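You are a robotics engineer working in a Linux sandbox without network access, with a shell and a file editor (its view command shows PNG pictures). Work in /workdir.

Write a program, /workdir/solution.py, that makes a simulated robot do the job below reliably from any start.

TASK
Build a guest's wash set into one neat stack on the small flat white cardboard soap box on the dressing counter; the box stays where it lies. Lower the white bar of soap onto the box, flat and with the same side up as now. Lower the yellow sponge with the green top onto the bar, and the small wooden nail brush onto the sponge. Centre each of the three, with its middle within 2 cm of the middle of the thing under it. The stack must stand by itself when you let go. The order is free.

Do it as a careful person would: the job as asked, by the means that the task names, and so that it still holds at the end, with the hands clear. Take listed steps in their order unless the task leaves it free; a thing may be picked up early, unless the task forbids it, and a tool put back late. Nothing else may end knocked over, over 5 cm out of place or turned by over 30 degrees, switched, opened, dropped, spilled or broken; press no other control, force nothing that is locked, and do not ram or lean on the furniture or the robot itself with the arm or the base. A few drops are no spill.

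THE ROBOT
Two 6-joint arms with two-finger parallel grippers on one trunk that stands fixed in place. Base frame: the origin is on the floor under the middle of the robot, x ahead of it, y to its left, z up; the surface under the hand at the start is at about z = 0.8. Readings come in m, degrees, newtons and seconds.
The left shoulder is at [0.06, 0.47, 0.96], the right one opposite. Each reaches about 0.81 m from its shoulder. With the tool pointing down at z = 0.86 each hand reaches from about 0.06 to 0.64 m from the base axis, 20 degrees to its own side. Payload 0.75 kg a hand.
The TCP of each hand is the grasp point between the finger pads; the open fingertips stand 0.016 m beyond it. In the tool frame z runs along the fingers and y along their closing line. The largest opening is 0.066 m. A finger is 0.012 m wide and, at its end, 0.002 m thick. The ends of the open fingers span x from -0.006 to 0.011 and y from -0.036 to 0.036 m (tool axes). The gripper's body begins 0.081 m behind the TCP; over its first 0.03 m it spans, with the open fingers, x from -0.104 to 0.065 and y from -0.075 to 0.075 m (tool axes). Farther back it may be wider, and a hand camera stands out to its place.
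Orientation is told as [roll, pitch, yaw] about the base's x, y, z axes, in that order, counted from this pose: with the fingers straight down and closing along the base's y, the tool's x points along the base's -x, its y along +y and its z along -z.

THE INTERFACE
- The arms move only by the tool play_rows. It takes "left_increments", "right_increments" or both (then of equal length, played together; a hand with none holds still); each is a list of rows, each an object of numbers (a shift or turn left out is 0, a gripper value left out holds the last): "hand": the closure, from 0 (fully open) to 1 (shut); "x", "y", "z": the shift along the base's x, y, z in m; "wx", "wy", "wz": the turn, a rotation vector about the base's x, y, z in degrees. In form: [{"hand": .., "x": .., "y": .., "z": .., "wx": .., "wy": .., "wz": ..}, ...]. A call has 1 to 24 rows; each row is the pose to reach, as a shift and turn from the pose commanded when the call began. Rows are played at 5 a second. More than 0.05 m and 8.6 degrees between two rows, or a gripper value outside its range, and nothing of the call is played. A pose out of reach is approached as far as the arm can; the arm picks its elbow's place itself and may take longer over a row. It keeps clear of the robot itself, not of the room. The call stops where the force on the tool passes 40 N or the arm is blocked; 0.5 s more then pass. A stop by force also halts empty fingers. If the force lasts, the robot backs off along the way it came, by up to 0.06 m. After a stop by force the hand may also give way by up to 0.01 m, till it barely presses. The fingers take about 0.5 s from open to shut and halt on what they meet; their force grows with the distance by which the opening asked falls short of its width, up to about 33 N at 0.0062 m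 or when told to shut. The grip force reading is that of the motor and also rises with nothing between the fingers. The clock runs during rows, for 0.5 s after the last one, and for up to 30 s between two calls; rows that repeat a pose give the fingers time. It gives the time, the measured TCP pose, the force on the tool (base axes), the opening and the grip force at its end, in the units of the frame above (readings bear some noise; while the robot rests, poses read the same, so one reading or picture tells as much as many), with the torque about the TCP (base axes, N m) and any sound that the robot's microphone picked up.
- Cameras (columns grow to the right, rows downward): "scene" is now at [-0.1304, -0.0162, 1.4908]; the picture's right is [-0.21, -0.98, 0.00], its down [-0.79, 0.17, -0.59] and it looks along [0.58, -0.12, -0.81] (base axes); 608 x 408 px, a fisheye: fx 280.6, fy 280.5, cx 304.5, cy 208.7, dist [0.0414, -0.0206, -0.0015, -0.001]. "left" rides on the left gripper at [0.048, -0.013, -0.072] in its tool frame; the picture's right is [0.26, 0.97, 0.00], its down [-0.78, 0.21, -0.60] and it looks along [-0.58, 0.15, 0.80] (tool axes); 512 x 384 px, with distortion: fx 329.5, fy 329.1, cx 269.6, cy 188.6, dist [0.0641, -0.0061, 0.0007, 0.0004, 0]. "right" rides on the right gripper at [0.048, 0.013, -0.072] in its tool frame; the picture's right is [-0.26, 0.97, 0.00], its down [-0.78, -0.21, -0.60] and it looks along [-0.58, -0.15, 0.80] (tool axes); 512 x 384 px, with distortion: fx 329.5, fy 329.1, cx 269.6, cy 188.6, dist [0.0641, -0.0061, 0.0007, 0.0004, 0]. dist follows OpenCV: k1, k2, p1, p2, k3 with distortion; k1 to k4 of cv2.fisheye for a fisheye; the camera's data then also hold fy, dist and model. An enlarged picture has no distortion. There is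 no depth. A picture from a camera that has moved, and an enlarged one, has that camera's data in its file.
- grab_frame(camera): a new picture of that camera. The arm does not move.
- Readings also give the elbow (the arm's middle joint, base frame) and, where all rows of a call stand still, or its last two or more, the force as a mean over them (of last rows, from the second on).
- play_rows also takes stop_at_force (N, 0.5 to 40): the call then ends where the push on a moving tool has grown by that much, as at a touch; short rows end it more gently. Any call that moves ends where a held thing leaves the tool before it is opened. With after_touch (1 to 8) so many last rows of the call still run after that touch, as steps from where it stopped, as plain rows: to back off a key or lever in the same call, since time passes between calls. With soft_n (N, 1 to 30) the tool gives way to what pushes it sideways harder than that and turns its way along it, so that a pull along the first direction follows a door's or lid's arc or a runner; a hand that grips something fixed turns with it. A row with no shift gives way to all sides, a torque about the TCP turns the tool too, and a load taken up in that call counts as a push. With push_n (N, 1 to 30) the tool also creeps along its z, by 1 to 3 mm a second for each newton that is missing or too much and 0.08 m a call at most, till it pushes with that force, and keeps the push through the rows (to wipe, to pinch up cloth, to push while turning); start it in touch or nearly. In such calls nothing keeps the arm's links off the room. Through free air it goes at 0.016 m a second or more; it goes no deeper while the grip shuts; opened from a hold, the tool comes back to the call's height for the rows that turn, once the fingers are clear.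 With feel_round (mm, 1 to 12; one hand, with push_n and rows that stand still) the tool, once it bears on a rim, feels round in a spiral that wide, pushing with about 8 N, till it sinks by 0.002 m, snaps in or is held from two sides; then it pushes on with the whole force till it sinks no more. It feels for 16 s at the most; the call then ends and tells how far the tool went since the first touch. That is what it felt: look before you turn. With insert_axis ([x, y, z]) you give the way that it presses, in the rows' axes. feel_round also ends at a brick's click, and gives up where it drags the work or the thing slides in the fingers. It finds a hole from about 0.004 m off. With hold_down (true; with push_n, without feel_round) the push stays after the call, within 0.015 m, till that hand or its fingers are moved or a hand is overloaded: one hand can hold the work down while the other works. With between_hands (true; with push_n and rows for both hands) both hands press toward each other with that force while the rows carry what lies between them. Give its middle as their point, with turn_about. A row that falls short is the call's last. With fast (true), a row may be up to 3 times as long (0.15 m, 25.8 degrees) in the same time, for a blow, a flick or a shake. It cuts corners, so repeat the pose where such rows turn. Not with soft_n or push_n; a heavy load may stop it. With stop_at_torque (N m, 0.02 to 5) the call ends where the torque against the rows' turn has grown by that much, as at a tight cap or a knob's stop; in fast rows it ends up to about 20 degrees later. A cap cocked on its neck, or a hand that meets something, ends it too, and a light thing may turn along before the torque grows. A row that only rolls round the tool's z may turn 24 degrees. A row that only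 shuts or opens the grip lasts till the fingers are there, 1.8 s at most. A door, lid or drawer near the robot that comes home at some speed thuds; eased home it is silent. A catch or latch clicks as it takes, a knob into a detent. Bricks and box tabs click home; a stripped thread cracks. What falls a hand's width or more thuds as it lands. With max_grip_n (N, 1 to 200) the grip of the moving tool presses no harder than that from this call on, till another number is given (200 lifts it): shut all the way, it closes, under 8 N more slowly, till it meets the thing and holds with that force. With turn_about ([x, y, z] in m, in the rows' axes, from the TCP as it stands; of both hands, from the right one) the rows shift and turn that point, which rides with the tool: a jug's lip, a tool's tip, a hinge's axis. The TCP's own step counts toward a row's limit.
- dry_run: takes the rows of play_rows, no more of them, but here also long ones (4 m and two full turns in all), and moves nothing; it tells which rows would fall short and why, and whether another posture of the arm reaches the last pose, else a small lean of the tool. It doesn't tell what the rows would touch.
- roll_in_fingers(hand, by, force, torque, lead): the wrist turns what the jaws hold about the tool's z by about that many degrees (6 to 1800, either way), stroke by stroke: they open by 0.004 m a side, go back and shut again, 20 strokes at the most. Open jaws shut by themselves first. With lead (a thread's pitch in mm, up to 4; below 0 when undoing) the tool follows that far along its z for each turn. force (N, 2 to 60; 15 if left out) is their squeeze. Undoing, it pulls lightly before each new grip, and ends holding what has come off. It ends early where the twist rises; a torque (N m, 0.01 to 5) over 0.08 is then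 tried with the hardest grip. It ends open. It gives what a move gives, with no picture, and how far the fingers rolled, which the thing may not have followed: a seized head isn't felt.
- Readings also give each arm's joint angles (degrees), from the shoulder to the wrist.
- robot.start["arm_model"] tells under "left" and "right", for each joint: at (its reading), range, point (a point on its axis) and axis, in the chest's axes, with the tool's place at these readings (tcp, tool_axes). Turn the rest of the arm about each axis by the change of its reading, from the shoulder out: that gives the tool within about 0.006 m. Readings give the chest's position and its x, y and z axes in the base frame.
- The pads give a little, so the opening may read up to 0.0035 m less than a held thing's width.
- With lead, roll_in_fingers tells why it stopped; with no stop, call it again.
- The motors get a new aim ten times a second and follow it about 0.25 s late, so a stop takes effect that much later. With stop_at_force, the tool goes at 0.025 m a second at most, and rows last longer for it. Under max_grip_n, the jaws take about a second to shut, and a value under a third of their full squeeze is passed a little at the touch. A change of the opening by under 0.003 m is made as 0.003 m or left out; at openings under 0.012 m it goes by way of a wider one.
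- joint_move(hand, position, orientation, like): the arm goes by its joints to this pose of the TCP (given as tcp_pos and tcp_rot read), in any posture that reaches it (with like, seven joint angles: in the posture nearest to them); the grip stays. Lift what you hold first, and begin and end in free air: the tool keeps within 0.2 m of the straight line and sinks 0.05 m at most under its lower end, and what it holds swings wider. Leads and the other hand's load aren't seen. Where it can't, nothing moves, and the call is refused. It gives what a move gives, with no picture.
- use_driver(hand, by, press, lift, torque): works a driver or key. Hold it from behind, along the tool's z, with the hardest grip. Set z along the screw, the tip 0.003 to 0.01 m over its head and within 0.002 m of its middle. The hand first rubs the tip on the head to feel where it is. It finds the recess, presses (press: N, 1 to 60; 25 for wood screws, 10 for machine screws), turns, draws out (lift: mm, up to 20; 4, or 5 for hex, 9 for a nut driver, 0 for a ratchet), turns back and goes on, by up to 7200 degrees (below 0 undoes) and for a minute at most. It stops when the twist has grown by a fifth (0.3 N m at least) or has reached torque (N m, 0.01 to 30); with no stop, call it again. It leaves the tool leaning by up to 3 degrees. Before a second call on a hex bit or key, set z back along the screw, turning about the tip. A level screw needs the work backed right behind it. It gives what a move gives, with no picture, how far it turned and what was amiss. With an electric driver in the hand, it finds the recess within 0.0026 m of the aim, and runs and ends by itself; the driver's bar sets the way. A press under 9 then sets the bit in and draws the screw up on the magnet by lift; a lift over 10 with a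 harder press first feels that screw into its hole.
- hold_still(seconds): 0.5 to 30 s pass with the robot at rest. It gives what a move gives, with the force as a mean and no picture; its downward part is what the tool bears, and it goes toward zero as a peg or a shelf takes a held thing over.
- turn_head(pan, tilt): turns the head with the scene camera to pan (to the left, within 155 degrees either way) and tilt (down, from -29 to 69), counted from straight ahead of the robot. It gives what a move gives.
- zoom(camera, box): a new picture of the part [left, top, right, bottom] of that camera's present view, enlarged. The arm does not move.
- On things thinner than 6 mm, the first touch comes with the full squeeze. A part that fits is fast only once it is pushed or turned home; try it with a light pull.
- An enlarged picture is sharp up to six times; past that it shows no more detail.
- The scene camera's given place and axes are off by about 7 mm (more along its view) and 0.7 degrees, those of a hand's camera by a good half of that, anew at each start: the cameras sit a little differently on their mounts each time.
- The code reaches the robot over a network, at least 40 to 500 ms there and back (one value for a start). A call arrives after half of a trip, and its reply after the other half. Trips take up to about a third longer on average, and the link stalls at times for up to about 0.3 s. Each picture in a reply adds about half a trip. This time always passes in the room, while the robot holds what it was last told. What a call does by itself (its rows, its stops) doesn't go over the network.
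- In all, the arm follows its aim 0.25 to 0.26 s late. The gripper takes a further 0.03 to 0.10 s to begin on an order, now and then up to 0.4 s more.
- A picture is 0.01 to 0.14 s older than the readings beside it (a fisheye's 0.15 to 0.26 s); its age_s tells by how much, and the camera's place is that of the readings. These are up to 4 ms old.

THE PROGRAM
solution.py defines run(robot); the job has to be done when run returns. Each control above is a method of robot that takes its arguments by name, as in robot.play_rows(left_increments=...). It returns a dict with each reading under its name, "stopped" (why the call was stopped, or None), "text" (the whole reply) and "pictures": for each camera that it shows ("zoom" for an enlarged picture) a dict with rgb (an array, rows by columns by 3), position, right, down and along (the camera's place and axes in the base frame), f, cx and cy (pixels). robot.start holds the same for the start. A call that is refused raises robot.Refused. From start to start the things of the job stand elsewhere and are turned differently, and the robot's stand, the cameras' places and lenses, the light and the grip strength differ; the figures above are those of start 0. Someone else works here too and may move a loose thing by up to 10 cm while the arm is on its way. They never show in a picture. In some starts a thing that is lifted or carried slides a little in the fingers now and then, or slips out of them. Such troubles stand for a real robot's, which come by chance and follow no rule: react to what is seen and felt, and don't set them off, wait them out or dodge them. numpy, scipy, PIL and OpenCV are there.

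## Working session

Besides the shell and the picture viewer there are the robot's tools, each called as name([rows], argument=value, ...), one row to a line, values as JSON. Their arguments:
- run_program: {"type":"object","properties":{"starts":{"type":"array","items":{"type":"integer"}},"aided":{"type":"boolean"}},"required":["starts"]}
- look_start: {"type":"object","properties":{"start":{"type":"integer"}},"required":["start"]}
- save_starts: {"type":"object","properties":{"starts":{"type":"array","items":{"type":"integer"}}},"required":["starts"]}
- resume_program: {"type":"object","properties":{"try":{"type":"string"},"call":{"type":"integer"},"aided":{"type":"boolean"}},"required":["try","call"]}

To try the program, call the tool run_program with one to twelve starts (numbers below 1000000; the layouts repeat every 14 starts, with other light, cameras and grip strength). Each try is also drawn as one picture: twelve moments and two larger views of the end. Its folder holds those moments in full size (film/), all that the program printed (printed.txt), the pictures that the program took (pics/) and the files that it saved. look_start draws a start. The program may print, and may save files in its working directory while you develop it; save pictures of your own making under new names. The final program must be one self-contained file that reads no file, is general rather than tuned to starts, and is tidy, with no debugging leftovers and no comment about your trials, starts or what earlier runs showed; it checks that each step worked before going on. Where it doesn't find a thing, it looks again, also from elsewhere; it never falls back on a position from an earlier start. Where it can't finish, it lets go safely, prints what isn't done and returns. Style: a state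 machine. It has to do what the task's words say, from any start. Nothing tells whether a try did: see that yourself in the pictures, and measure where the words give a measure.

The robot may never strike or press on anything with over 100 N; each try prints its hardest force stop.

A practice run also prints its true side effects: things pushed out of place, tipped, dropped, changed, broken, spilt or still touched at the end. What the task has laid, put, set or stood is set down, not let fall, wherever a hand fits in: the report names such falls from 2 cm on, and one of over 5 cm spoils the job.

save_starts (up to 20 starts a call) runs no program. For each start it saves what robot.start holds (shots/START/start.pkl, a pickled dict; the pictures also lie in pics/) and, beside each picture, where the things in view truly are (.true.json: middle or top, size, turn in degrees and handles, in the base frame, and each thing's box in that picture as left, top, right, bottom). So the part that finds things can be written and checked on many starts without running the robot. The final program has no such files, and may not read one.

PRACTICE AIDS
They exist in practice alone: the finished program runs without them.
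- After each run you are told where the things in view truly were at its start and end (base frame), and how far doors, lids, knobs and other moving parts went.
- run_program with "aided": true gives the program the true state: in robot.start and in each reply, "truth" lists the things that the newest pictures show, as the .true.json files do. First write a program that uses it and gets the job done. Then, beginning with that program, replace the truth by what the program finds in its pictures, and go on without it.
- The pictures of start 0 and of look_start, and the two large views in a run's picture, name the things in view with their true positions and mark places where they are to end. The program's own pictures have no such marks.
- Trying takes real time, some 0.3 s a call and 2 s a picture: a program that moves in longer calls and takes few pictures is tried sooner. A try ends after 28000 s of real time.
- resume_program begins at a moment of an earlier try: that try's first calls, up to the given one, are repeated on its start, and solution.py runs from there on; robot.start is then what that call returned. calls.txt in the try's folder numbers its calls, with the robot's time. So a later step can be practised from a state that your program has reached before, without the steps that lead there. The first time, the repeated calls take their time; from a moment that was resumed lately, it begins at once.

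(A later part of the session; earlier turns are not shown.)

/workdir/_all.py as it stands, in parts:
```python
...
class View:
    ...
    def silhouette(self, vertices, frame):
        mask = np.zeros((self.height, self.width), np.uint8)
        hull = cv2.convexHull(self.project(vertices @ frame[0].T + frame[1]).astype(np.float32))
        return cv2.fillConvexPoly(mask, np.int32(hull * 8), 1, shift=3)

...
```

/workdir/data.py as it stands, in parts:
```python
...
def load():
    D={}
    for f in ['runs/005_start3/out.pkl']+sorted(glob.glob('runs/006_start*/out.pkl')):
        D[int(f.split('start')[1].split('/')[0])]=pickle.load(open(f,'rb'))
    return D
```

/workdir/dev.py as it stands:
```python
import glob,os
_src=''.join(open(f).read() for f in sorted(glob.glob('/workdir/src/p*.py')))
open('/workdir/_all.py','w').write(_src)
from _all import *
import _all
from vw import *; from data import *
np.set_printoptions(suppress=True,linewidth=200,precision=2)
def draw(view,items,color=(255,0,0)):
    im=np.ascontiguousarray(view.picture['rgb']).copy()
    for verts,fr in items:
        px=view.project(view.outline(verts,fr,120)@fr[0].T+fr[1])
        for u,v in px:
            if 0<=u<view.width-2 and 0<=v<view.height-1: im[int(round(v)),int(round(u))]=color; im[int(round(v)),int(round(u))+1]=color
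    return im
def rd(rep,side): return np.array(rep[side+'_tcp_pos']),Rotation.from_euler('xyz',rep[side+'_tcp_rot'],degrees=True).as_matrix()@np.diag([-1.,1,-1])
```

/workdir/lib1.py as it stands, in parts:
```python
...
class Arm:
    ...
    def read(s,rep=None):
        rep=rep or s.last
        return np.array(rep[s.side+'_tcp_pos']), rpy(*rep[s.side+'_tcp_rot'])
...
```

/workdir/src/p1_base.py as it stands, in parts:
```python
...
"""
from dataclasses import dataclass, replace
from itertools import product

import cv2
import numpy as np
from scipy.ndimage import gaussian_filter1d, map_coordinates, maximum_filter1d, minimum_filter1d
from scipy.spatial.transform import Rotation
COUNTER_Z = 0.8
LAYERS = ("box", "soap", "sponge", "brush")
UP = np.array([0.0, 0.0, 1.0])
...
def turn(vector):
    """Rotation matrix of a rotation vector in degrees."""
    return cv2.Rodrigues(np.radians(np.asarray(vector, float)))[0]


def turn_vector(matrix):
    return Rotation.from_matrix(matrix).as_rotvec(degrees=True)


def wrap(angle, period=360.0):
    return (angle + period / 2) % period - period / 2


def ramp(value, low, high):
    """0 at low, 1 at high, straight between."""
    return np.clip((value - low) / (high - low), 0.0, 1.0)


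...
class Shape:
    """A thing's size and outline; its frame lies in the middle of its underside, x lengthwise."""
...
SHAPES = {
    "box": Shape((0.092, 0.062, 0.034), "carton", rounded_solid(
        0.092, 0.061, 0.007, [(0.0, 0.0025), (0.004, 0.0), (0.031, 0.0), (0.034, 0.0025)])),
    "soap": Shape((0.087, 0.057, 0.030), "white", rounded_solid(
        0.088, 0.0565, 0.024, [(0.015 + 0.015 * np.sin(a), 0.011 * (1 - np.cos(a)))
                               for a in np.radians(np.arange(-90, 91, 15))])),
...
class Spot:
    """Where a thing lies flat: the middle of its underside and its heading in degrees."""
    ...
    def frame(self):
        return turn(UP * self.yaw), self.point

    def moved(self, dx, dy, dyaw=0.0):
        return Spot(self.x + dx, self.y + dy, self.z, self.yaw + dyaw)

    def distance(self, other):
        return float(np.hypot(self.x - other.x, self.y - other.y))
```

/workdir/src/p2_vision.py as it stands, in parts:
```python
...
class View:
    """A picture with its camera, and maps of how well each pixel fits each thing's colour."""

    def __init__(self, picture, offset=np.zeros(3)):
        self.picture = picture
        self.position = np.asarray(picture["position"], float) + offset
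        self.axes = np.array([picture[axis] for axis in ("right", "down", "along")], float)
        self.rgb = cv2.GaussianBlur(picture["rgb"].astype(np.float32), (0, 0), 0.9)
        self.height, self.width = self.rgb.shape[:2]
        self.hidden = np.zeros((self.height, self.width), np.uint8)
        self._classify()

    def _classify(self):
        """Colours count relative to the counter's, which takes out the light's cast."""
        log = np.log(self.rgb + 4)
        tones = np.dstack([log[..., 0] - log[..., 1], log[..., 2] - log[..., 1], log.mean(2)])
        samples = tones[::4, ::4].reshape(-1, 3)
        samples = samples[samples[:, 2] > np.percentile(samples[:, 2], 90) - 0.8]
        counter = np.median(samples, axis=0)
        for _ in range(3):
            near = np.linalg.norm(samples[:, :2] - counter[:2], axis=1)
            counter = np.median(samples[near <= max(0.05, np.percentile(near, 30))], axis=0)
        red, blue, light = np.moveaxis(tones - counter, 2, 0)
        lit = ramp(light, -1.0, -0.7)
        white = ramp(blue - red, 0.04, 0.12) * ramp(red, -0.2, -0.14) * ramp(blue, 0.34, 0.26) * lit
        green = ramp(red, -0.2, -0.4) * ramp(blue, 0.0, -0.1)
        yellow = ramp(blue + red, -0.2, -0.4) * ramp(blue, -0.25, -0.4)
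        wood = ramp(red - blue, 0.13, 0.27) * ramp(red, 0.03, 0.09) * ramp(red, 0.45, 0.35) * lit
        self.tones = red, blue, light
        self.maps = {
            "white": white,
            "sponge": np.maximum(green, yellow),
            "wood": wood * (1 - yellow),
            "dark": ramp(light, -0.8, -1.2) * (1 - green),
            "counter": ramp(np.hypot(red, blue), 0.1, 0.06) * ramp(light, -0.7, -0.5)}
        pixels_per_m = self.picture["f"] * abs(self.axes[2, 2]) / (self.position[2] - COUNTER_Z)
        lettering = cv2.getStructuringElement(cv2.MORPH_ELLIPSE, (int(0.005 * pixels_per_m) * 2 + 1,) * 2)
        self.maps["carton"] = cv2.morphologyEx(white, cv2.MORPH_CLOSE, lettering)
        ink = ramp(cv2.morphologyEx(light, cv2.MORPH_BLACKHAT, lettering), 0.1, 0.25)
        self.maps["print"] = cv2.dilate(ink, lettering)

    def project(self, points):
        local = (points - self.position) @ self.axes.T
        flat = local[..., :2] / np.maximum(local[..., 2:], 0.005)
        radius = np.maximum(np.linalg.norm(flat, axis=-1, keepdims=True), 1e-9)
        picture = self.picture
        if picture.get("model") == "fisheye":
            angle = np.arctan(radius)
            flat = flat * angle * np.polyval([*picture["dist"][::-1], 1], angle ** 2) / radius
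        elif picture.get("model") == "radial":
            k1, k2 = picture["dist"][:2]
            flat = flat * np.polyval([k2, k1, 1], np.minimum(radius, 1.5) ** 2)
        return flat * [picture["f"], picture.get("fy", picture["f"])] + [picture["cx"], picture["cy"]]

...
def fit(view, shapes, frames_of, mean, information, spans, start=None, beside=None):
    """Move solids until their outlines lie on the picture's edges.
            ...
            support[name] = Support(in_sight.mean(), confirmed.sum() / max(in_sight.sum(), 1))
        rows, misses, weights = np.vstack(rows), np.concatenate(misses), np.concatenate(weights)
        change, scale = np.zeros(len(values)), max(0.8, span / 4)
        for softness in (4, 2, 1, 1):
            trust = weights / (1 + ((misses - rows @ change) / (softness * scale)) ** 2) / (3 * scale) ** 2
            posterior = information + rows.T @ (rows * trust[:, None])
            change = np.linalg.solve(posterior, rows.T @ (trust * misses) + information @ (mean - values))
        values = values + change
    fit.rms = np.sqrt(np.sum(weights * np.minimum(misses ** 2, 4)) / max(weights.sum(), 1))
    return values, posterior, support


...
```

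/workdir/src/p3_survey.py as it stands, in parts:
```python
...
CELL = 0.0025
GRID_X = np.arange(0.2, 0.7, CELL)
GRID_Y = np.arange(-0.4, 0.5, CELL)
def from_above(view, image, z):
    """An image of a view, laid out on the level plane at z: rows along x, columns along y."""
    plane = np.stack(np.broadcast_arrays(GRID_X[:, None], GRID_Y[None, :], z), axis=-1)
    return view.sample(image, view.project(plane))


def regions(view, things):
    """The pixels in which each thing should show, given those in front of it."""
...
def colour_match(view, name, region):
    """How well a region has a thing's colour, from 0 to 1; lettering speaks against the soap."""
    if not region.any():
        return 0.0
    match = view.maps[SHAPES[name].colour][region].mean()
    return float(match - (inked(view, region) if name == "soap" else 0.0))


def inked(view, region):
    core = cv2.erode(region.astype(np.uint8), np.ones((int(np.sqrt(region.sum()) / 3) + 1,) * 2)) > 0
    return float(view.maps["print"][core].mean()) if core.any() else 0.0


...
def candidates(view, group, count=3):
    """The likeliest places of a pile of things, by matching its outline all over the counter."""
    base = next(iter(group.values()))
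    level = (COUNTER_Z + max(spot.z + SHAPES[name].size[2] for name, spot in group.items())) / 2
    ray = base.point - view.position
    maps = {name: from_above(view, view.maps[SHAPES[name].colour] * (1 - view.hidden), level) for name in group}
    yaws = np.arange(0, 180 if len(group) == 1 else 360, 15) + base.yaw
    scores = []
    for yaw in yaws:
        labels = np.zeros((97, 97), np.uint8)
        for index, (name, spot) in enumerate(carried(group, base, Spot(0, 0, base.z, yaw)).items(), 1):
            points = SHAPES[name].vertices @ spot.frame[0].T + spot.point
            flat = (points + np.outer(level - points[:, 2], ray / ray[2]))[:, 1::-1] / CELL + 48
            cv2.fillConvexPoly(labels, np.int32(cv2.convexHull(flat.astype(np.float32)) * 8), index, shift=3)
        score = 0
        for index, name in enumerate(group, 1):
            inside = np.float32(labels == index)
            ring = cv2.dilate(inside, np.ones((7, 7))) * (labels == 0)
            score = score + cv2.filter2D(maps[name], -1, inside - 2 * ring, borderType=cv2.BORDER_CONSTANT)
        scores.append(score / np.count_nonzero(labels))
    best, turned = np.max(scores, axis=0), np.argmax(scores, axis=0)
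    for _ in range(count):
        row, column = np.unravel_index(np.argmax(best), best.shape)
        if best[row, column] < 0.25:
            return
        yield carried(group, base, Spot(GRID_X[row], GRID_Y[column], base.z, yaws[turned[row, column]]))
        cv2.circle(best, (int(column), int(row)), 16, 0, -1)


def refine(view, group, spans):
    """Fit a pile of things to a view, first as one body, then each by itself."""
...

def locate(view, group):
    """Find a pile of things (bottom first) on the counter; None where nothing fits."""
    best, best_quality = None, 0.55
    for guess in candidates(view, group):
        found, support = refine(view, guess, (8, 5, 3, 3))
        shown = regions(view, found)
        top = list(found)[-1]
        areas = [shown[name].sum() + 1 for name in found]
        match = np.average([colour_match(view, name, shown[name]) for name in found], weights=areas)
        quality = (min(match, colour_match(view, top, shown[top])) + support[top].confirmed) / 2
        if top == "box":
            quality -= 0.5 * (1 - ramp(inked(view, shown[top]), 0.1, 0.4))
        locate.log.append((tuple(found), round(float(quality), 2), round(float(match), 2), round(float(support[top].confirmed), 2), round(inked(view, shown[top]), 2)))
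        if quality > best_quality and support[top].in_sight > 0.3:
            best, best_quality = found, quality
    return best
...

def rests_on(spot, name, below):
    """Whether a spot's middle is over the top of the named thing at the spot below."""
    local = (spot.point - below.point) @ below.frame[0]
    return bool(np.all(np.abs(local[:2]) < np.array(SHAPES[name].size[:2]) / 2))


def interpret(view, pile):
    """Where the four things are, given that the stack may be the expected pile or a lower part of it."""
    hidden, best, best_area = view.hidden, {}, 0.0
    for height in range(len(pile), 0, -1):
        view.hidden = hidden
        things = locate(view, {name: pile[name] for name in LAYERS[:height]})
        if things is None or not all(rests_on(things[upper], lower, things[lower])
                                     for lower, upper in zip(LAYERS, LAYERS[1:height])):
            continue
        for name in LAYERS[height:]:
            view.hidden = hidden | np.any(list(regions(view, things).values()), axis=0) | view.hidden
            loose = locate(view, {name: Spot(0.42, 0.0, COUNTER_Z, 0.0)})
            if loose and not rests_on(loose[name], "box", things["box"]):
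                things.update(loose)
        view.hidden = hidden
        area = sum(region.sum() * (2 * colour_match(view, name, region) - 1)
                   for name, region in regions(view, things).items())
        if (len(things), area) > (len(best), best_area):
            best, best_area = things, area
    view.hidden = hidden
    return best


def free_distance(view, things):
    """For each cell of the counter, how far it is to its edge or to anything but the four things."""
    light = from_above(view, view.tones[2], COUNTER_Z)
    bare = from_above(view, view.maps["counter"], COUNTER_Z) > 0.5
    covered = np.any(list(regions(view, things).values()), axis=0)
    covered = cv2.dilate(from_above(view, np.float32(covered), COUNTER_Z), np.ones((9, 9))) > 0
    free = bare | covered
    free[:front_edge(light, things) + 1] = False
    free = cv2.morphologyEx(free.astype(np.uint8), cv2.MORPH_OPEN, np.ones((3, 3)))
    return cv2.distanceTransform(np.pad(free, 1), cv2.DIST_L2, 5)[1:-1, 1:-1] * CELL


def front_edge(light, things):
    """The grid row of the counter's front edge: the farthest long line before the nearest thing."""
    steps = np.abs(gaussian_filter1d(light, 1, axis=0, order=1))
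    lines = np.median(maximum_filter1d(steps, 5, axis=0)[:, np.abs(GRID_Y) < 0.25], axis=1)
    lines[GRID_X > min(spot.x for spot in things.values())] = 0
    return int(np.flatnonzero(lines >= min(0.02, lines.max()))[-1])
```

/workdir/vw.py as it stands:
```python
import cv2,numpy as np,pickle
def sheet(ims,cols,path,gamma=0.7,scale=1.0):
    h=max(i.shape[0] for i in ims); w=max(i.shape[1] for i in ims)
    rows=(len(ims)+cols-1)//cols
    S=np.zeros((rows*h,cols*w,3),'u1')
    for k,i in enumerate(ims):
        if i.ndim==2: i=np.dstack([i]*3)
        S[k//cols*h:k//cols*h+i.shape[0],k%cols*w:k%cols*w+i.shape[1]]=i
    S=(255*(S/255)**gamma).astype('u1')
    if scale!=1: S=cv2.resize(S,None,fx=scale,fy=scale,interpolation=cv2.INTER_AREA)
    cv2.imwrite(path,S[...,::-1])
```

```bash
cd /workdir && python - <<'E'
import re
p=open('src/p1_base.py').read()
p=p.replace("from dataclasses import dataclass, replace\nfrom itertools import product\n","from copy import copy\nfrom dataclasses import dataclass, replace\nfrom enum import Enum, auto\nfrom itertools import product\n")
p=p.replace('''def wrap(angle''','''def attitude(yaw, lean=0.0, roll=0.0):
    """The tool's axes; with no angles the fingers point down and close along the base's y."""
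    angles = np.stack(np.broadcast_arrays(roll, lean, yaw), axis=-1)
    return Rotation.from_euler("xyz", angles, degrees=True).as_matrix() * [-1, 1, -1]


def angles_of(axes):
    """The yaw, lean and roll of the tool's axes."""
    return Rotation.from_matrix(axes * [-1, 1, -1]).as_euler("xyz", degrees=True)[::-1]


def compose(outer, inner):
    """Chain two frames, each a pair of axes and origin."""
    return outer[0] @ inner[0], outer[0] @ inner[1] + outer[1]


def inverse(frame):
    return frame[0].T, -frame[0].T @ frame[1]


def raised(frame, height):
    return frame[0], frame[1] + UP * height


def wrap(angle''')
open('src/p1_base.py','w').write(p)
p=open('src/p2_vision.py').read()
p=p.replace("    fit.rms = np.sqrt(np.sum(weights * np.minimum(misses ** 2, 4)) / max(weights.sum(), 1))\n","")
p=p.replace("def __init__(self, picture, offset=np.zeros(3)):","def __init__(self, picture, offset=0.0, counter=None):")
p=p.replace("        self._classify()\n","        self._classify(counter)\n").replace("def _classify(self):","def _classify(self, counter):")
p=p.replace('''        counter = np.median(samples, axis=0)
        for _ in range(3):
            near = np.linalg.norm(samples[:, :2] - counter[:2], axis=1)
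            counter = np.median(samples[near <= max(0.05, np.percentile(near, 30))], axis=0)
''','''        share = 30 if counter is None else 5
        counter = np.median(samples, axis=0) if counter is None else counter
        for _ in range(3):
            near = np.linalg.norm(samples[:, :2] - counter[:2], axis=1)
            counter = np.median(samples[near <= max(0.05, np.percentile(near, share))], axis=0)
        self.counter = counter
''')
p=p.replace('''    def project(self, points):''','''    def shifted(self, motion):
        """The same picture with its camera moved by a frame."""
        twin = copy(self)
        twin.position, twin.axes = motion[0] @ self.position + motion[1], self.axes @ motion[0].T
        return twin

    def project(self, points):''')
open('src/p2_vision.py','w').write(p)
p=open('src/p3_survey.py').read()
p=p.replace("level = (COUNTER_Z + max(","level = (base.z + max(")
a=p.index("def locate("); b=p.index("def rests_on(")
p=p[:a]+'''def likeness(view, group, support):
    """How sure it is, from 0 to 1, that a fitted pile is what the picture shows."""
    shown, top = regions(view, group), list(group)[-1]
    if support[top].in_sight < 0.2:
        return 0.0
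    areas = [shown[name].sum() + 1 for name in group]
    match = np.average([colour_match(view, name, shown[name]) for name in group], weights=areas)
    blank = 1 - ramp(inked(view, shown[top]), 0.1, 0.4) if top == "box" else 0.0
    return (min(match, colour_match(view, top, shown[top])) + support[top].confirmed - blank) / 2


def locate(view, group):
    """Find a pile of things (bottom first) on the counter; None where nothing fits."""
    best, best_likeness = None, 0.65
    for guess in candidates(view, group):
        found, support = refine(view, guess, (8, 5, 3, 3))
        if likeness(view, found, support) > best_likeness:
            best, best_likeness = found, likeness(view, found, support)
    return best


'''+p[b:]
p=p.replace("view.hidden = hidden | np.any(list(regions(view, things).values()), axis=0) | view.hidden","view.hidden = view.hidden | np.any(list(regions(view, things).values()), axis=0)")
a=p.index("def free_distance("); b=p.index("def front_edge(")
p=p[:a]+'''def distance_to(cells):
    return cv2.distanceTransform(np.uint8(~cells), cv2.DIST_L2, 5) * CELL


def clutter_and_edge(view, things):
    """For each cell of the grid, the distance to other belongings and to the counter's front edge."""
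    covered = np.any(list(regions(view, things).values()), axis=0)
    covered = cv2.dilate(from_above(view, np.float32(covered), COUNTER_Z), np.ones((13, 13))) > 0
    bare = from_above(view, view.maps["counter"] * (view.maps["print"] < 0.9), COUNTER_Z) > 0.5
    edge = GRID_X[front_edge(from_above(view, view.tones[2], COUNTER_Z), things)]
    inland = np.broadcast_to(GRID_X[:, None] - edge, bare.shape)
    return distance_to(~bare & ~covered & (inland > 0.02)), inland


'''+p[b:]
open('src/p3_survey.py','w').write(p.rstrip()+"\n")
E
cat > src/p4_plan.py <<'E'


# ---------------------------------------------------------------------------------- planning

SHOULDERS = {"left": np.array([0.06, 0.47, 0.96]), "right": np.array([0.06, -0.47, 0.96])}
ARM_LENGTH = 0.606
WRIST_LENGTH = 0.2
FINGERTIP = 0.016
FULL_OPENING = 0.066
CLUTTER_TOP = COUNTER_Z + 0.06
LEANS = (0, 10, 20, 28, 35)
HOVER = 0.07
MOVE_COST = 3.0


@dataclass(frozen=True)
class Grip:
    """How a thing is taken: the opening beforehand, the fingertips' height on it, and the force."""
    opening: float
    tips: float
    force: float


GRIPS = {"soap": Grip(0.066, 0.007, 200), "sponge": Grip(0.066, 0.008, 6), "brush": Grip(0.056, 0.012, 200)}


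def grasp_pose(name, spot, lean):
    """The tool's pose for taking a thing across its width, with the hand headed as the spot is."""
    return attitude(spot.yaw, lean), spot.point + UP * grasp_height(name, lean)


def grasp_height(name, lean):
    return GRIPS[name].tips + FINGERTIP * np.cos(np.radians(lean))


def finger(sign, opening, length):
    """Vertices of the outer part of a finger, in the tool's frame."""
    return np.array([[x, sign * (opening / 2 + y), FINGERTIP - back] for back in (0.0, length)
                     for x in (-0.0014 - 0.33 * back, 0.0085 + 0.22 * back)
                     for y in (0.078 * back, 0.002 + 0.38 * back)])


def hand_points(opening):
    """Points on the outside of the fingers and the gripper's body, in the tool's frame."""
    fingers = [finger(sign, opening, length)[[5, 7]] for sign in (1, -1) for length in np.arange(0, 0.08, 0.014)]
    body = [*product((-0.035, 0.035), np.linspace(-0.075, 0.075, 7), [-0.075]),
            *product([0.067], (-0.025, 0.0, 0.025), [-0.068]),
            *product((-0.07, -0.104), (-0.04, 0.0, 0.04), (-0.1, -0.14))]
    return np.vstack([*fingers, body])


def posture(side, axes, point):
    """The shoulder's distance to the wrist, the wrist's heading from it, and its bend and twist."""
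    offset = point - WRIST_LENGTH * axes[..., 2] - SHOULDERS[side]
    stretch = np.linalg.norm(offset, axis=-1)
    heading = np.arctan2(offset[..., 1], offset[..., 0])
    pitch = np.arcsin(offset[..., 2] / stretch) - np.arccos(np.minimum(stretch / ARM_LENGTH, 1))
    forearm = np.stack([np.cos(heading) * np.cos(pitch), np.sin(heading) * np.cos(pitch), np.sin(pitch)], axis=-1)
    x, y, z = np.einsum("...i,...ij->j...", forearm, axes)
    return stretch, np.degrees(heading), np.degrees(np.arccos(z)), np.degrees(np.arctan2(y, -x))


def look_up(grid, points):
    rows = np.clip(np.rint((points[..., 0] - GRID_X[0]) / CELL).astype(int), 0, len(GRID_X) - 1)
    columns = np.clip(np.rint((points[..., 1] - GRID_Y[0]) / CELL).astype(int), 0, len(GRID_Y) - 1)
    return grid[rows, columns]


@dataclass(frozen=True)
class Obstacle:
    """Something upright: each grid cell's distance to its footprint, and its top."""
    distance: np.ndarray
    top: float

    @classmethod
    def of(cls, name, spot):
        cells = np.stack(np.broadcast_arrays(GRID_X[:, None] - spot.x, GRID_Y[None, :] - spot.y), axis=-1)
        outside = np.abs(cells @ spot.frame[0][:2, :2]) - np.array(SHAPES[name].size[:2]) / 2
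        return cls(np.linalg.norm(np.maximum(outside, 0), axis=-1), spot.z + SHAPES[name].size[2])

    def clearance(self, points):
        return np.hypot(look_up(self.distance, points), np.maximum(points[..., 2] - self.top, 0)).min(axis=-1)


@dataclass(frozen=True)
class Move:
    """One arm takes a thing from one spot to another; the spots' headings are those of the hand."""
    name: str
    side: str
    lean: float
    source: Spot
    target: Spot


class Planner:
    """Rates ways of moving the things by the strain on the arms and the room around the hands."""

    def __init__(self, clutter, inland):
        self.clutter, self.inland = Obstacle(clutter, CLUTTER_TOP), inland
        self.holds = list(product(SHOULDERS, LEANS))

    def hold_costs(self, name, spots, obstacles):
        """The cost of each way of holding a thing (rows) at each of the spots (columns)."""
        yaws = np.array([spot.yaw for spot in spots])
        points = np.array([spot.point for spot in spots])
        costs = {}
        for lean in LEANS:
            axes, tcp = attitude(yaws, lean), points + UP * grasp_height(name, lean)
            hand = np.einsum("nij,kj->nki", axes, hand_points(GRIPS[name].opening)) + tcp[:, None]
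            room = np.min([obstacle.clearance(hand) for obstacle in obstacles], axis=0)
            crowding = 2 * ramp(room, 0.03, 0.01) ** 2 + 20 * ramp(room, 0.01, 0.0) ** 2
            crowding += ramp(self.clutter.clearance(hand), 0.015, 0.0)
            for side in SHOULDERS:
                stretch, _, bend, twist = posture(side, axes, tcp + UP * HOVER)
                strain = (ramp(stretch, 0.555, 0.585) ** 2 + 60 * ramp(stretch, 0.585, 0.615) ** 2
                          + 60 * ramp(np.abs(twist), 150, 185) ** 2 + 60 * ramp(bend, 112, 135) ** 2)
                costs[side, lean] = crowding + strain + 0.5 * ((lean - 20) / 20) ** 2
        return np.array([costs[hold] for hold in self.holds])

    def free_spots(self, name, obstacles):
        """Spots on the bare counter where a thing could be set down, each with its cost."""
        spots = [Spot(x, y, COUNTER_Z, yaw) for x in GRID_X[32:140:6] for y in GRID_Y[60:300:6]
                 if min(look_up(grid, np.array([x, y])) for grid in
                        (self.inland, self.clutter.distance, *(other.distance for other in obstacles))) > 0.03
                 for yaw in range(0, 180, 15)]
        length, width, _ = SHAPES[name].size
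        rim = np.array(list(product(np.linspace(-length, length, 5) / 2, (-width / 2, 0, width / 2), [0.0])))
        rims = np.array([rim @ spot.frame[0].T + spot.point for spot in spots]).reshape(-1, len(rim), 3)
        room = np.min([other.clearance(rims) for other in (self.clutter, *obstacles)], axis=0)
        room = np.minimum(room, look_up(self.inland, rims).min(axis=1))
        costs = 2 * ramp(room, 0.045, 0.015) ** 2 + 10 * ramp(room, 0.018, 0.008)
        return [spot for spot, space in zip(spots, room) if space > 0.008], costs[room > 0.008]

    def best_holds(self, name, spots, obstacles):
        """For each hold and spot, the cost of the better way round, and whether that is the flipped one."""
        both = [self.hold_costs(name, [spot.moved(0, 0, flip) for spot in spots], obstacles) for flip in (0, 180)]
        return np.min(both, axis=0), 180 * np.argmin(both, axis=0)

    def ways(self, name, things, pile):
        """The cheapest way onto the pile directly and by way of free spots, each as (cost, first move)."""
        source = things[name]
        loose = [Obstacle.of(other, spot) for other, spot in things.items() if other != name and other not in pile]
        obstacles = loose + [Obstacle.of(other, spot) for other, spot in pile.items()]
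        skews = np.arange(-90, 90, 10)
        goals = [next_spot(pile).moved(0, 0, skew) for skew in skews]
        take, take_flip = self.best_holds(name, [source], obstacles)
        put, put_flip = self.best_holds(name, goals, obstacles)
        put = put + np.sqrt(np.abs(skews)) * 1.5
        spots, spot_costs = self.free_spots(name, obstacles)
        rest, rest_flip = self.best_holds(name, spots, obstacles)
        onward = spot_costs + MOVE_COST + (rest + put.min(axis=1, keepdims=True)).min(axis=0)
        onward = np.minimum(onward, spot_costs + MOVE_COST + (rest + (rest + onward).min(axis=1, keepdims=True)).min(axis=0))
        for ends, costs, flips in ((goals, take + put, put_flip), (spots, take + rest + onward, rest_flip)):
            hold, end = np.unravel_index(np.argmin(costs), costs.shape)
            yield MOVE_COST + costs[hold, end], Move(
                name, *self.holds[hold], source.moved(0, 0, take_flip[hold, 0]), ends[end].moved(0, 0, flips[hold, end]))

    def next_move(self, things, pile):
        return min(self.ways(LAYERS[len(pile)], things, pile), key=lambda way: way[0])


def next_spot(pile):
    """Where the next thing belongs on a pile: over the top one's middle, in line with it."""
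    name, spot = list(pile.items())[-1]
    return replace(spot, z=spot.z + SHAPES[name].size[2])
E
cat > t_plan.py <<'E'
from dev import *
import time
D=load()
for k in D:
    v=View(D[k][0]['pic']); T=interpret(v,{'box':Spot(.45,.1,.8,0)})
    P=Planner(*clutter_and_edge(v,T)); pile={'box':T['box']}; t=time.process_time(); print(k,end=': ')
    for i in range(8):
        c,m=P.next_move(T,pile); T[m.name]=m.target
        st=lambda s:posture(m.side,*raised(grasp_pose(m.name,s,m.lean),HOVER))[0]
        print(f'[{m.name} {m.side[0]}{m.lean} c{c:.1f} {st(m.source):.3f}/{st(m.target):.3f}',end=' ')
        if m.target.z>.81: print(f'skew {wrap(m.target.yaw-next_spot(pile).yaw,180):.0f}]',end=' '); pile[m.name]=m.target
        else: print(f'({m.target.x:.2f},{m.target.y:.2f},{m.target.yaw})]',end=' ')
        if len(pile)==4: break
    print(round(time.process_time()-t,1))
E
python t_plan.py
```

```text
3: [soap r20 c12.0 0.550/0.557 (0.46,-0.05,285)] [soap l28 c7.8 0.584/0.431 skew 0] [sponge l28 c6.6 0.498/0.442 skew 0] [brush r20 c7.7 0.529/0.463 (0.34,-0.05,270)] [brush l20 c4.7 0.550/0.480 skew 0] 2.6
1: [soap l28 c21.4 0.570/0.512 skew 0] [sponge l20 c5.5 0.308/0.533 skew 0] [brush r20 c7.8 0.491/0.452 (0.34,-0.07,270)] [brush l20 c4.8 0.563/0.547 skew 0] 1.7
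2: [soap r28 c23.9 0.480/0.566 (0.36,0.10,270)] [soap l10 c6.2 0.521/0.533 skew 0] [sponge l20 c5.1 0.323/0.517 skew 0] [brush l28 c4.9 0.556/0.509 skew 0] 1.8
23: [soap r20 c10.4 0.540/0.490 (0.39,-0.05,270)] [soap l28 c7.4 0.551/0.524 skew 0] [sponge l20 c6.1 0.471/0.547 skew 0] [brush l20 c7.0 0.410/0.560 skew 0] 1.6
25: [soap l35 c7.2 0.550/0.458 skew 0] [sponge l20 c5.1 0.417/0.510 skew 0] [brush l20 c26.7 0.559/0.524 skew 0] 1.5
26: [soap l20 c7.0 0.531/0.566 skew 0] [sponge l20 c5.4 0.413/0.575 skew 0] [brush r20 c13.3 0.510/0.482 (0.42,-0.10,270)] [brush l35 c7.9 0.586/0.584 skew 0] 1.2
27: [soap r28 c9.3 0.543/0.554 (0.36,0.08,270)] [soap l10 c6.1 0.533/0.530 skew 0] [sponge l20 c5.0 0.404/0.516 skew 0] [brush l28 c4.9 0.559/0.510 skew 0] 2.0
4: [soap l35 c16.9 0.575/0.480 skew 10] [sponge l35 c5.7 0.383/0.489 skew 0] [brush r20 c8.5 0.484/0.516 (0.42,-0.07,285)] [brush l35 c5.5 0.548/0.502 skew 0] 1.8
5: [soap r20 c9.8 0.538/0.470 (0.37,-0.07,270)] [soap l28 c6.0 0.554/0.511 skew 0] [sponge l20 c8.9 0.544/0.541 skew 0] [brush l20 c4.7 0.522/0.554 skew 0] 2.0
6: [soap r28 c11.4 0.469/0.564 (0.48,-0.01,270)] [soap l28 c7.5 0.577/0.517 skew 0] [sponge l20 c5.5 0.410/0.544 skew 0] [brush l28 c6.0 0.562/0.539 skew 0] 1.6
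7: [soap l28 c7.9 0.575/0.435 skew 0] [sponge l35 c7.9 0.542/0.425 skew 0] [brush l20 c5.5 0.490/0.485 skew 0] 1.2
```

```bash
cd /workdir && cat > src/p5_arm.py <<'E'


# -------------------------------------------------------------------------------------- arms

class Trouble(Exception):
    """A step did not go as it should."""


class Rig:
    """The robot with its latest readings and the pose that each arm was last told."""

    def __init__(self, robot):
        self.robot, self.readings = robot, dict(robot.start)
        self.commands = {side: self.pose(side) for side in SHOULDERS}

    def pose(self, side):
        return attitude(*self.readings[f"{side}_tcp_rot"][::-1]), np.array(self.readings[f"{side}_tcp_pos"])

    def call(self, control, **arguments):
        try:
            reply = getattr(self.robot, control)(**arguments)
        except self.robot.Refused as refusal:
            raise Trouble(f"{control} was refused: {refusal}") from refusal
        self.readings.update(reply)
        if reply.get("stopped"):
            self.commands = {side: self.pose(side) for side in SHOULDERS}
            raise Trouble(f"a move was stopped: {reply['stopped']}")
        return reply

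    def picture(self, control, **arguments):
        return next(iter(self.call(control, **arguments)["pictures"].values()))


class Arm:
    """One arm's moves and its hand camera."""

    def __init__(self, rig, side):
        self.rig, self.side = rig, side
        self.camera_offset = np.zeros(3)
        self.counter = None

    @property
    def pose(self):
        return self.rig.pose(self.side)

    @property
    def command(self):
        return self.rig.commands[self.side]

    @property
    def opening(self):
        return self.rig.readings[f"{self.side}_gripper_width"]

    def play(self, poses, opening=None, **options):
        for first in range(0, len(poses), 18):
            batch, (axes, point) = poses[first:first + 18], self.command
            rows = [dict(zip(("x", "y", "z", "wx", "wy", "wz"),
                             map(float, [*(pose[1] - point), *turn_vector(pose[0] @ axes.T)]))) for pose in batch]
            if opening is not None:
                rows[0]["hand"] = float(np.clip(1 - opening / FULL_OPENING, 0, 1))
            self.rig.call("play_rows", **{f"{self.side}_increments": rows}, **options)
            self.rig.commands[self.side] = batch[-1]

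    def set_opening(self, opening, force=200):
        self.play([self.command] * 4, opening, max_grip_n=force)

    def glide(self, goal, pace=0.012):
        """A short straight move of the command, at so many m a row."""
        self.play(straight(self.command, goal, pace) + [goal])

    def steer(self, goal, pace=0.012):
        """Shift the command by what the measured pose lacks to a goal, as the soft joints trail it."""
        axes, point = self.pose
        self.glide((goal[0] @ axes.T @ self.command[0], self.command[1] + goal[1] - point), pace)

    def travel(self, goal, obstacles, load=None):
        """A long move that passes over the obstacles with the hand and with the points of its load."""
        points = hand_points(self.opening) if load is None else np.vstack([hand_points(self.opening), load])
        poses = self.swing(self.command, goal)
        floors = []
        for axes, point in poses:
            body = points @ axes.T + point
            floors.append(point[2] + max(np.max(
                obstacle.top + 0.035 - body[:, 2], initial=-1.0, where=look_up(obstacle.distance, body) < 0.03)
                for obstacle in obstacles))
        floors = np.minimum(np.maximum.accumulate(floors), np.maximum.accumulate(floors[::-1])[::-1])
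        floors = maximum_filter1d(floors, 3)
        rows = [self.command]
        for pose in [raised(pose, max(0.0, floor - pose[1][2])) for pose, floor in zip(poses, floors)]:
            rows += straight(rows[-1], pose, 0.025)
        self.play(rows[1:] + rows[-1:])

    def swing(self, start, goal):
        """Poses between two, the wrist going straight and turning the way that its stop allows."""
        ends = []
        for axes, point in (start, goal):
            heading, angles = posture(self.side, axes, point)[1], angles_of(axes)
            angles[0] = heading + wrap(angles[0] - heading)
            ends.append(np.array([*(point - WRIST_LENGTH * axes[:, 2])[:2], point[2], *angles]))
        change = ends[1] - ends[0]
        length = np.linalg.norm(change[:3]) + 0.1 * np.radians(abs(change[3]))
        poses = []
        for state in np.linspace(*ends, int(max(length / 0.022, np.linalg.norm(change[3:]) / 7.5)) + 2):
            axes = attitude(*state[3:])
            poses.append((axes, state[:3] + WRIST_LENGTH * axes[:, 2] * [1, 1, 0]))
        return poses

    def park(self, obstacles):
        """Go to the side, out of the head camera's sight, with the wrist's twist much as it is."""
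        heading = posture(self.side, *self.command)[1]
        twist = np.clip(wrap(angles_of(self.command[0])[0] - heading), -150, 150)
        point = np.array([0.30, 0.9 * SHOULDERS[self.side][1], 1.04])
        self.travel((attitude(posture(self.side, attitude(0), point)[1] + twist), point), obstacles)

    def calibrate(self):
        """Find where the hand camera sits on its mount from the open fingers in its picture."""
        view = View(self.rig.picture("grab_frame", camera=self.side))
        axes, point = self.pose
        fingers = {sign: Shape((), "dark", finger(sign, self.opening, 0.035)) for sign in (1, -1)}
        offset, _, support = fit(view, fingers, lambda shift: dict.fromkeys(fingers, (axes, point + axes @ shift)),
                                 np.zeros(3), np.eye(3) / 0.004 ** 2, (30, 20, 12, 6, 3, 3))
        self.camera_offset = offset
        return min(share.confirmed for share in support.values()) > 0.45

    def look(self):
        picture = self.rig.picture("grab_frame", camera=self.side)
        view = View(picture, -self.pose[0] @ self.camera_offset, self.counter)
        for sign in (1, -1):
            view.hidden |= cv2.dilate(view.silhouette(finger(sign, self.opening, 0.068), self.pose), np.ones((7, 7)))
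        if self.counter is None:
            self.counter = view.counter
        return view


def straight(start, goal, pace):
    """Evenly spaced poses after start, up to goal."""
    shift, twist = goal[1] - start[1], turn_vector(goal[0] @ start[0].T)
    count = int(max(np.linalg.norm(shift) / pace, np.linalg.norm(twist) / 8)) + 1
    return [(turn(twist * share) @ start[0], start[1] + shift * share) for share in np.arange(1, count + 1) / count]


def motion(values, centre):
    """The frame that turns about a centre by values[3:6] degrees and shifts by values[:3]."""
    rotation = turn(values[3:6])
    return rotation, centre + values[:3] - rotation @ centre


class Sighting:
    """Follows a pile in the hand camera, and so learns how far the hand is from where it reads."""

    def __init__(self, arm, pile, others):
        self.arm, self.pile, self.others = arm, pile, others
        self.error, self.covariance = np.zeros(6), np.diag(np.square([0.02, 0.02, 0.008, 4, 4, 5]))
        self.locked = False

    def true(self, pose):
        return turn(self.error[3:]) @ pose[0], pose[1] + self.error[:3]

    def reading(self, pose):
        return turn(self.error[3:]).T @ pose[0], pose[1] - self.error[:3]

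    def update(self):
        view = self.arm.look()
        if self.locked:
            self.covariance += np.diag(np.square([0.002, 0.002, 0.002, 0.7, 0.7, 0.7]))
            fits = [self._fit(view, self.error, (24, 14, 8, 5, 3, 3))]
        else:
            fits = [self._fit(view, start, (24, 24, 14, 8, 5, 3, 3)) for start in self._guesses(view)]
        sureness, error, covariance = max(fits, key=lambda result: result[0], default=(0.0, None, None))
        if sureness < 0.6:
            raise Trouble(f"the {list(self.pile)[-1]} is not where it was")
        self.error, self.covariance, self.locked = error, covariance, True

    def _guesses(self, view):
        name, spot = list(self.pile.items())[-1]
        for guess in candidates(view, {name: spot}):
            if guess[name].distance(spot) < 0.06:
                yield np.array([*(spot.point - guess[name].point), 0, 0, 0])

    def _fit(self, view, start, spans):
        centre, lower = self.arm.pose[1], list(self.pile)[:-1]

        def spots_of(values):
            return {**self.pile, **{name: self.pile[name].moved(*change)
                                    for name, change in zip(lower, values[6:].reshape(-1, 3))}}

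        def frames_of(values, spots=None):
            back = inverse(motion(values, centre))
            return {name: compose(back, spot.frame) for name, spot in (spots or spots_of(values)).items()}

        slack = np.zeros(3 * len(lower))
        information = block_diag(np.linalg.inv(self.covariance), *[np.diag(np.power([0.003, 0.003, 4], -2.0))] * len(lower))
        beside = [(SHAPES[name], frame) for name, frame in frames_of(start, self.others).items()] if self.others else []
        values, posterior, support = fit(view, SHAPES, frames_of, np.append(self.error, slack), information, spans,
                                         np.append(start, slack), beside)
        return (likeness(view.shifted(motion(values, centre)), spots_of(values), support),
                values[:6], np.linalg.inv(posterior)[:6, :6])


def held_frame(arm, name, expected):
    """Where a held thing sits in the tool's frame, from the hand camera; None if it does not show."""
    view = arm.look()

    def frames_of(values):
        return {name: compose(arm.pose, compose(motion(values, np.zeros(3)), expected))}

    information = np.diag(np.power([0.006, 0.002, 0.005, 4, 6, 3], -2.0))
    values, _, support = fit(view, SHAPES, frames_of, np.zeros(6), information, (40, 24, 14, 8, 5, 3, 3))
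    return compose(motion(values, np.zeros(3)), expected) if support[name].confirmed > 0.4 else None
E
cat > src/p6_job.py <<'E'


# ------------------------------------------------------------------------------ state machine

class State(Enum):
    PREPARE = auto()
    SURVEY = auto()
    PLAN = auto()
    AIM = auto()
    APPROACH = auto()
    GRASP = auto()
    CARRY = auto()
    LOWER = auto()
    RELEASE = auto()
    RETREAT = auto()
    DONE = auto()


class Job:
    """Each state is a method that does one step, checks it and names the next state."""

    def __init__(self, robot):
        self.rig = Rig(robot)
        self.arms = {side: Arm(self.rig, side) for side in SHOULDERS}
        self.things, self.pile = {}, {"box": Spot(0.45, 0.1, COUNTER_Z, 0.0)}
        self.planner = self.move = self.arm = self.sighting = self.aimed = self.held = None

    def run(self):
        state = State.PREPARE
        while state is not State.DONE:
            try:
                state = getattr(self, state.name.lower())()
            except Trouble as trouble:
                print(f"{state.name}: {trouble}")
                self.troubles = getattr(self, "troubles", 0) + 1
                if self.troubles > 4 or self.held is not None:
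                    return
                self.arm.glide(raised(self.arm.command, 0.05))
                state = State.RETREAT

    def obstacles(self, without=None):
        return [self.planner.clutter] + [Obstacle.of(name, spot) for name, spot in self.things.items() if name != without]

    def others(self, group):
        return {name: spot for name, spot in self.things.items() if name not in group}

    def prepare(self):
        self.rig.call("turn_head", pan=4, tilt=48)
        for arm in self.arms.values():
            arm.park([Obstacle(np.zeros((len(GRID_X), len(GRID_Y))), COUNTER_Z + 0.1)])
            arm.calibrate()
        return State.SURVEY

    def survey(self):
        view = View(self.rig.picture("zoom", camera="scene", box=[185, 130, 425, 290]))
        self.things = interpret(view, self.pile)
        if len(self.things) < 4:
            print("missing", self.things)
            return State.DONE
        self.pile = {name: self.things[name] for name in LAYERS if name == "box" or self.things[name].z > COUNTER_Z}
        self.planner = self.planner or Planner(*clutter_and_edge(view, self.things))
        return State.DONE if len(self.pile) == 4 else State.PLAN

    def plan(self):
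        self.move = self.planner.next_move(self.things, self.pile)[1]
        self.arm, self.aimed = self.arms[self.move.side], None
        return State.AIM if self.move.target.z > COUNTER_Z else State.APPROACH

    def aim(self):
        """Measure the pile with the empty hand, from the posture in which it will set the thing down."""
        move, arm = self.move, self.arm
        goal = grasp_pose(move.name, move.target, move.lean)
        self.aimed = Sighting(arm, self.pile, self.others(self.pile))
        arm.travel(raised(goal, 0.06), self.obstacles())
        for height in (0.045, 0.025):
            self.aimed.update()
            arm.steer(self.aimed.reading(raised(goal, height)))
        self.aimed.update()
        return State.APPROACH

    def approach(self):
        """Come down around the thing, steered by the hand camera."""
        move, arm = self.move, self.arm
        goal = grasp_pose(move.name, move.source, move.lean)
        group = {move.name: self.things[move.name]}
        self.sighting = sighting = Sighting(arm, group, self.others(group))
        arm.travel(raised(goal, HOVER + 0.015), self.obstacles())
        arm.set_opening(GRIPS[move.name].opening)
        sighting.update()
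        for height, tolerance in ((0.07, 0.006), (0.05, 0.004), (0.036, 0.001), (0.02, 0.002), (0.009, 0.003), (0.0, 0.004)):
            for _ in range(5):
                arm.steer(sighting.reading(raised(goal, height)))
                sighting.update()
                miss = (sighting.true(arm.pose)[1] - goal[1] - UP * height) @ move.source.frame[0]
                print("  miss", height, (miss * 1000).round(1))
                if abs(miss[1]) < tolerance and abs(miss[2]) < 0.004:
                    break
        return State.GRASP

    def grasp(self):
        move, arm = self.move, self.arm
        self.held = compose(inverse(self.sighting.true(arm.pose)), move.source.frame)
        arm.set_opening(0.0, GRIPS[move.name].force)
        arm.glide(raised(arm.command, 0.05))
        self.held = held_frame(arm, move.name, self.held) or self.held
        return State.CARRY

    def release_pose(self):
        pose = compose(self.move.target.frame, inverse(self.held))
        return (self.aimed or self.sighting).reading(pose)

    def carry(self):
        move, arm = self.move, self.arm
        load = SHAPES[move.name].vertices[::3] @ self.held[0].T + self.held[1]
        arm.travel(raised(self.release_pose(), 0.04), self.obstacles(move.name), load)
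        self.held = held_frame(arm, move.name, self.held) or self.held
        return State.LOWER

    def lower(self):
        arm, goal = self.arm, self.release_pose()
        for height in (0.025, 0.018, 0.012):
            arm.steer(raised(goal, height))
        lag = arm.pose[1][2] - arm.command[1][2]
        for _ in range(12):
            shift = np.append(0.7 * (goal[1] - arm.pose[1])[:2], -0.004)
            arm.glide((arm.command[0], arm.command[1] + shift))
            print("  low", ((arm.pose[1] - goal[1]) * 1000).round(1), round((arm.pose[1][2] - arm.command[1][2] - lag) * 1000, 1), self.rig.readings[arm.side + "_ft_force"])
            if arm.pose[1][2] - arm.command[1][2] - lag > 0.008:
                break
        arm.glide(raised(arm.command, 0.008))
        return State.RELEASE

    def release(self):
        move, arm = self.move, self.arm
        arm.set_opening(FULL_OPENING)
        self.held = None
        self.things[move.name] = move.target
        if move.target.z > COUNTER_Z:
            self.pile[move.name] = move.target
        start = arm.pose
        for height in (0.01, 0.02, 0.03, 0.045):
            arm.steer(raised(start, height))
            print("  up", ((arm.pose[1] - start[1]) @ move.target.frame[0] * 1000).round(1))
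        return State.RETREAT

    def retreat(self):
        self.arm.park(self.obstacles())
        return State.SURVEY


def run(robot):
    Job(robot).run()
E
sed -i 's/^from scipy.ndimage/from scipy.linalg import block_diag\nfrom scipy.ndimage/' src/p1_base.py
cat > debug.py <<'E'


# DEBUG
import pickle, sys, traceback
np.set_printoptions(suppress=True, linewidth=200, precision=1)
_N = {'soap box': 'box', 'bar of soap': 'soap', 'sponge': 'sponge', 'nail brush': 'brush'}
_T, _LOG, _F = {}, [], []
_print = print
def print(*a): _F.append(' '.join(map(str, a)))
def _truth(rep):
    t = rep.get('truth') or []
    if isinstance(t, dict): t = t.get('things', sum([v.get('things', []) if isinstance(v, dict) else v for v in t.values() if not isinstance(v, float)], []))
    for o in t:
        if o['name'] in _N:
            if 'corners' in o:
                c = np.array(o['corners']); d = c[0] - c[3]; yaw = np.degrees(np.arctan2(d[1], d[0]))
            else: yaw = o['yaw']
            _T[_N[o['name']]] = (np.array(o['centre']), yaw, o.get('tilt'))
def _tt(): return ' '.join(f"{n}({c[0]*1e3:.0f},{c[1]*1e3:.0f},{c[2]*1e3:.0f},y{y:.0f},t{t})" for n, (c, y, t) in _T.items())
_call = Rig.call
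def call(self, control, **kw):
    self.n = getattr(self, 'n', 0) + 1
    try: rep = _call(self, control, **kw)
    finally:
        _LOG.append(('call', self.n, control, kw, {k: v for k, v in self.readings.items() if k not in ('pictures', 'text', 'truth', 'arm_model')}, dict(self.commands)))
    _truth(rep)
    return rep
Rig.call = call
_look = Arm.look
def look(self):
    v = _look(self); self.seen = v
    return v
Arm.look = look
def _snap(arm):
    v = arm.seen; pic = dict(v.picture); pic['rgb'] = cv2.imencode('.png', pic['rgb'])[1]
    return dict(n=arm.rig.n, pic=pic, side=arm.side, pose=arm.pose, opening=arm.opening, offset=arm.camera_offset, counter=arm.counter, truth=dict(_T))
def _sp(g): return {n: (s.x, s.y, s.z, s.yaw) for n, s in g.items()}
_fit0, _update = Sighting._fit, Sighting.update
def _fit1(self, *a):
    r = _fit0(self, *a); self.sure.append(round(float(r[0]), 2)); return r
Sighting._fit = _fit1
def update(self, *a, **k):
    before = (self.error.copy(), self.covariance.copy(), self.locked); self.sure = []; pile = _sp(self.pile)
    try: return _update(self, *a, **k)
    finally:
        _LOG.append(('sight', _snap(self.arm), pile, _sp(self.others), before, self.error.copy(), self.sure))
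        print('   #%d' % self.arm.rig.n, list(self.pile)[-1], self.sure, 't', self.error[:3] * 1e3, 'w', self.error[3:], 'F', self.arm.rig.readings[self.arm.side + '_ft_force'], _tt() if VERBOSE else '')
Sighting.update = update
_held = held_frame
def held_frame(arm, name, expected, *a):
    r = _held(arm, name, expected, *a)
    _LOG.append(('held', _snap(arm), name, expected, r))
    print('   #%d' % arm.rig.n, 'held', name, 'w', arm.opening, 'grip', arm.rig.readings[arm.side + '_grip_force'], None if r is None else ((r[1] - expected[1]) * 1e3, turn_vector(r[0] @ expected[0].T)), _tt())
    return r
_interpret = interpret
def interpret(view, pile, *a):
    r = _interpret(view, pile, *a); pic = dict(view.picture); pic['rgb'] = cv2.imencode('.png', pic['rgb'])[1]
    _LOG.append(('survey', pic, _sp(pile), _sp(r), dict(_T)))
    print('   seen', ' '.join(f"{n}({s.x*1e3:.0f},{s.y*1e3:.0f},{s.z*1e3:.0f},y{s.yaw:.0f})" for n, s in r.items()), '| true', _tt())
    return r
def _wrap(name):
    f = getattr(Job, name)
    def g(self):
        print(name.upper(), '#%d' % getattr(self.rig, 'n', 0), 't', self.rig.readings['clock'])
        r = f(self)
        if name == 'plan' and self.move:
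            m = self.move; print('  MOVE', m.name, m.side, m.lean, *[f"({s.x*1e3:.0f},{s.y*1e3:.0f},{s.z*1e3:.0f},y{s.yaw:.0f})" for s in (m.source, m.target)])
        return r
    setattr(Job, name, g)
for _s in State:
    if hasattr(Job, _s.name.lower()): _wrap(_s.name.lower())
VERBOSE = False
_run = run
def run(robot):
    _truth(robot.start)
    try: _run(robot)
    except Exception: _F.append(traceback.format_exc()); _print(traceback.format_exc())
    open('log.txt', 'w').write('\n'.join(_F) + '\n'); pickle.dump(_LOG, open('log.pkl', 'wb'))
    _print('\n'.join(l[:160] for l in _F if not l.startswith(' ') and ' t ' not in l))
E
cat > mk.sh <<'E'
#!/bin/bash
cd /workdir; cat src/p*.py > solution.py; [ "$1" = final ] || cat debug.py >> solution.py; python -c "import solution"
E
chmod +x mk.sh; ./mk.sh
```

```text
(no output)
```

run_program(starts=[7], aided=true)

```text
start 7: the program ran to its end; ended at 306 s after 252 calls; force stops 0; side effects: none; picture: runs/007_start7/film.png
truly, at the start (base frame, m): bar of soap middle [0.498, 0.005, 0.815], turned 0.0 degrees; soap box middle [0.416, 0.115, 0.817], turned 166.0 degrees; sponge middle [0.429, 0.208, 0.816]; nail brush middle [0.321, 0.028, 0.817], turned 0.0 degrees; silver bangle middle [0.585, -0.135, 0.806], turned -90.0 degrees; gold ring middle [0.62, -0.02, 0.807], turned -90.0 degrees; trinket dish middle [0.62, -0.02, 0.809], turned -90.0 degrees; wide counter drawer middle [0.491, -0.19, 0.685], slid to 0.0 (shut 0.0, open 0.41); comb middle [0.64, -0.265, 0.802], turned -52.0 degrees; dryer switch middle [0.652, 0.171, 0.847], slid to -0.0 (shut 0.0, open 0.014)
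truly, at the end (base frame, m): bar of soap middle [0.417, 0.114, 0.849], turned -15.0 degrees; soap box middle [0.416, 0.115, 0.817], turned 166.0 degrees; sponge middle [0.416, 0.123, 0.879]; nail brush middle [0.421, 0.132, 0.91], turned -20.0 degrees; lid middle [0.625, -0.425, 0.848], turned -80.0 degrees; powder brush middle [0.65, 0.39, 0.873], turned -90.0 degrees; body butter jar middle [0.625, -0.425, 0.825], turned -80.0 degrees; pink hair roller middle [0.62, -0.55, 0.834], turned -90.0 degrees; pink hair roller middle [0.605, -0.615, 0.834], turned -90.0 degrees; toothbrush head middle [0.714, -0.395, 0.992], turned -90.0 degrees; top middle drawer middle [0.492, 0.28, 0.667], slid to 0.0 (shut 0.0, open 0.41); comb middle [0.64, -0.265, 0.802], turned -52.0 degrees
truly, parts that move: wide counter drawer slides from 0 (shut) to 410 (open) mm: 0 at the start, 0 to 0 on the way, 0 at the end; dryer switch slides from 0 (shut) to 14 (open) mm: -0 at the start, -0 to -0 on the way, -0 at the end; top middle drawer slides from 0 (shut) to 410 (open) mm: 0 at the start, 0 to 0 on the way, 0 at the end; cleaner start key slides from 0 (shut) to 2 (open) mm: -0 at the start, -0 to -0 on the way, -0 at the end; jewelry cleaner lid turns from 0 (shut) to 104 (open) degrees: -0 at the start, -0 to -0 on the way, -0 at the end; second middle drawer slides from 0 (shut) to 410 (open) mm: 0 at the start, 0 to 0 on the way, 0 at the end
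APPROACH: the soap is not where it was
APPROACH: the soap is not where it was
AIM: the soap is not where it was
```

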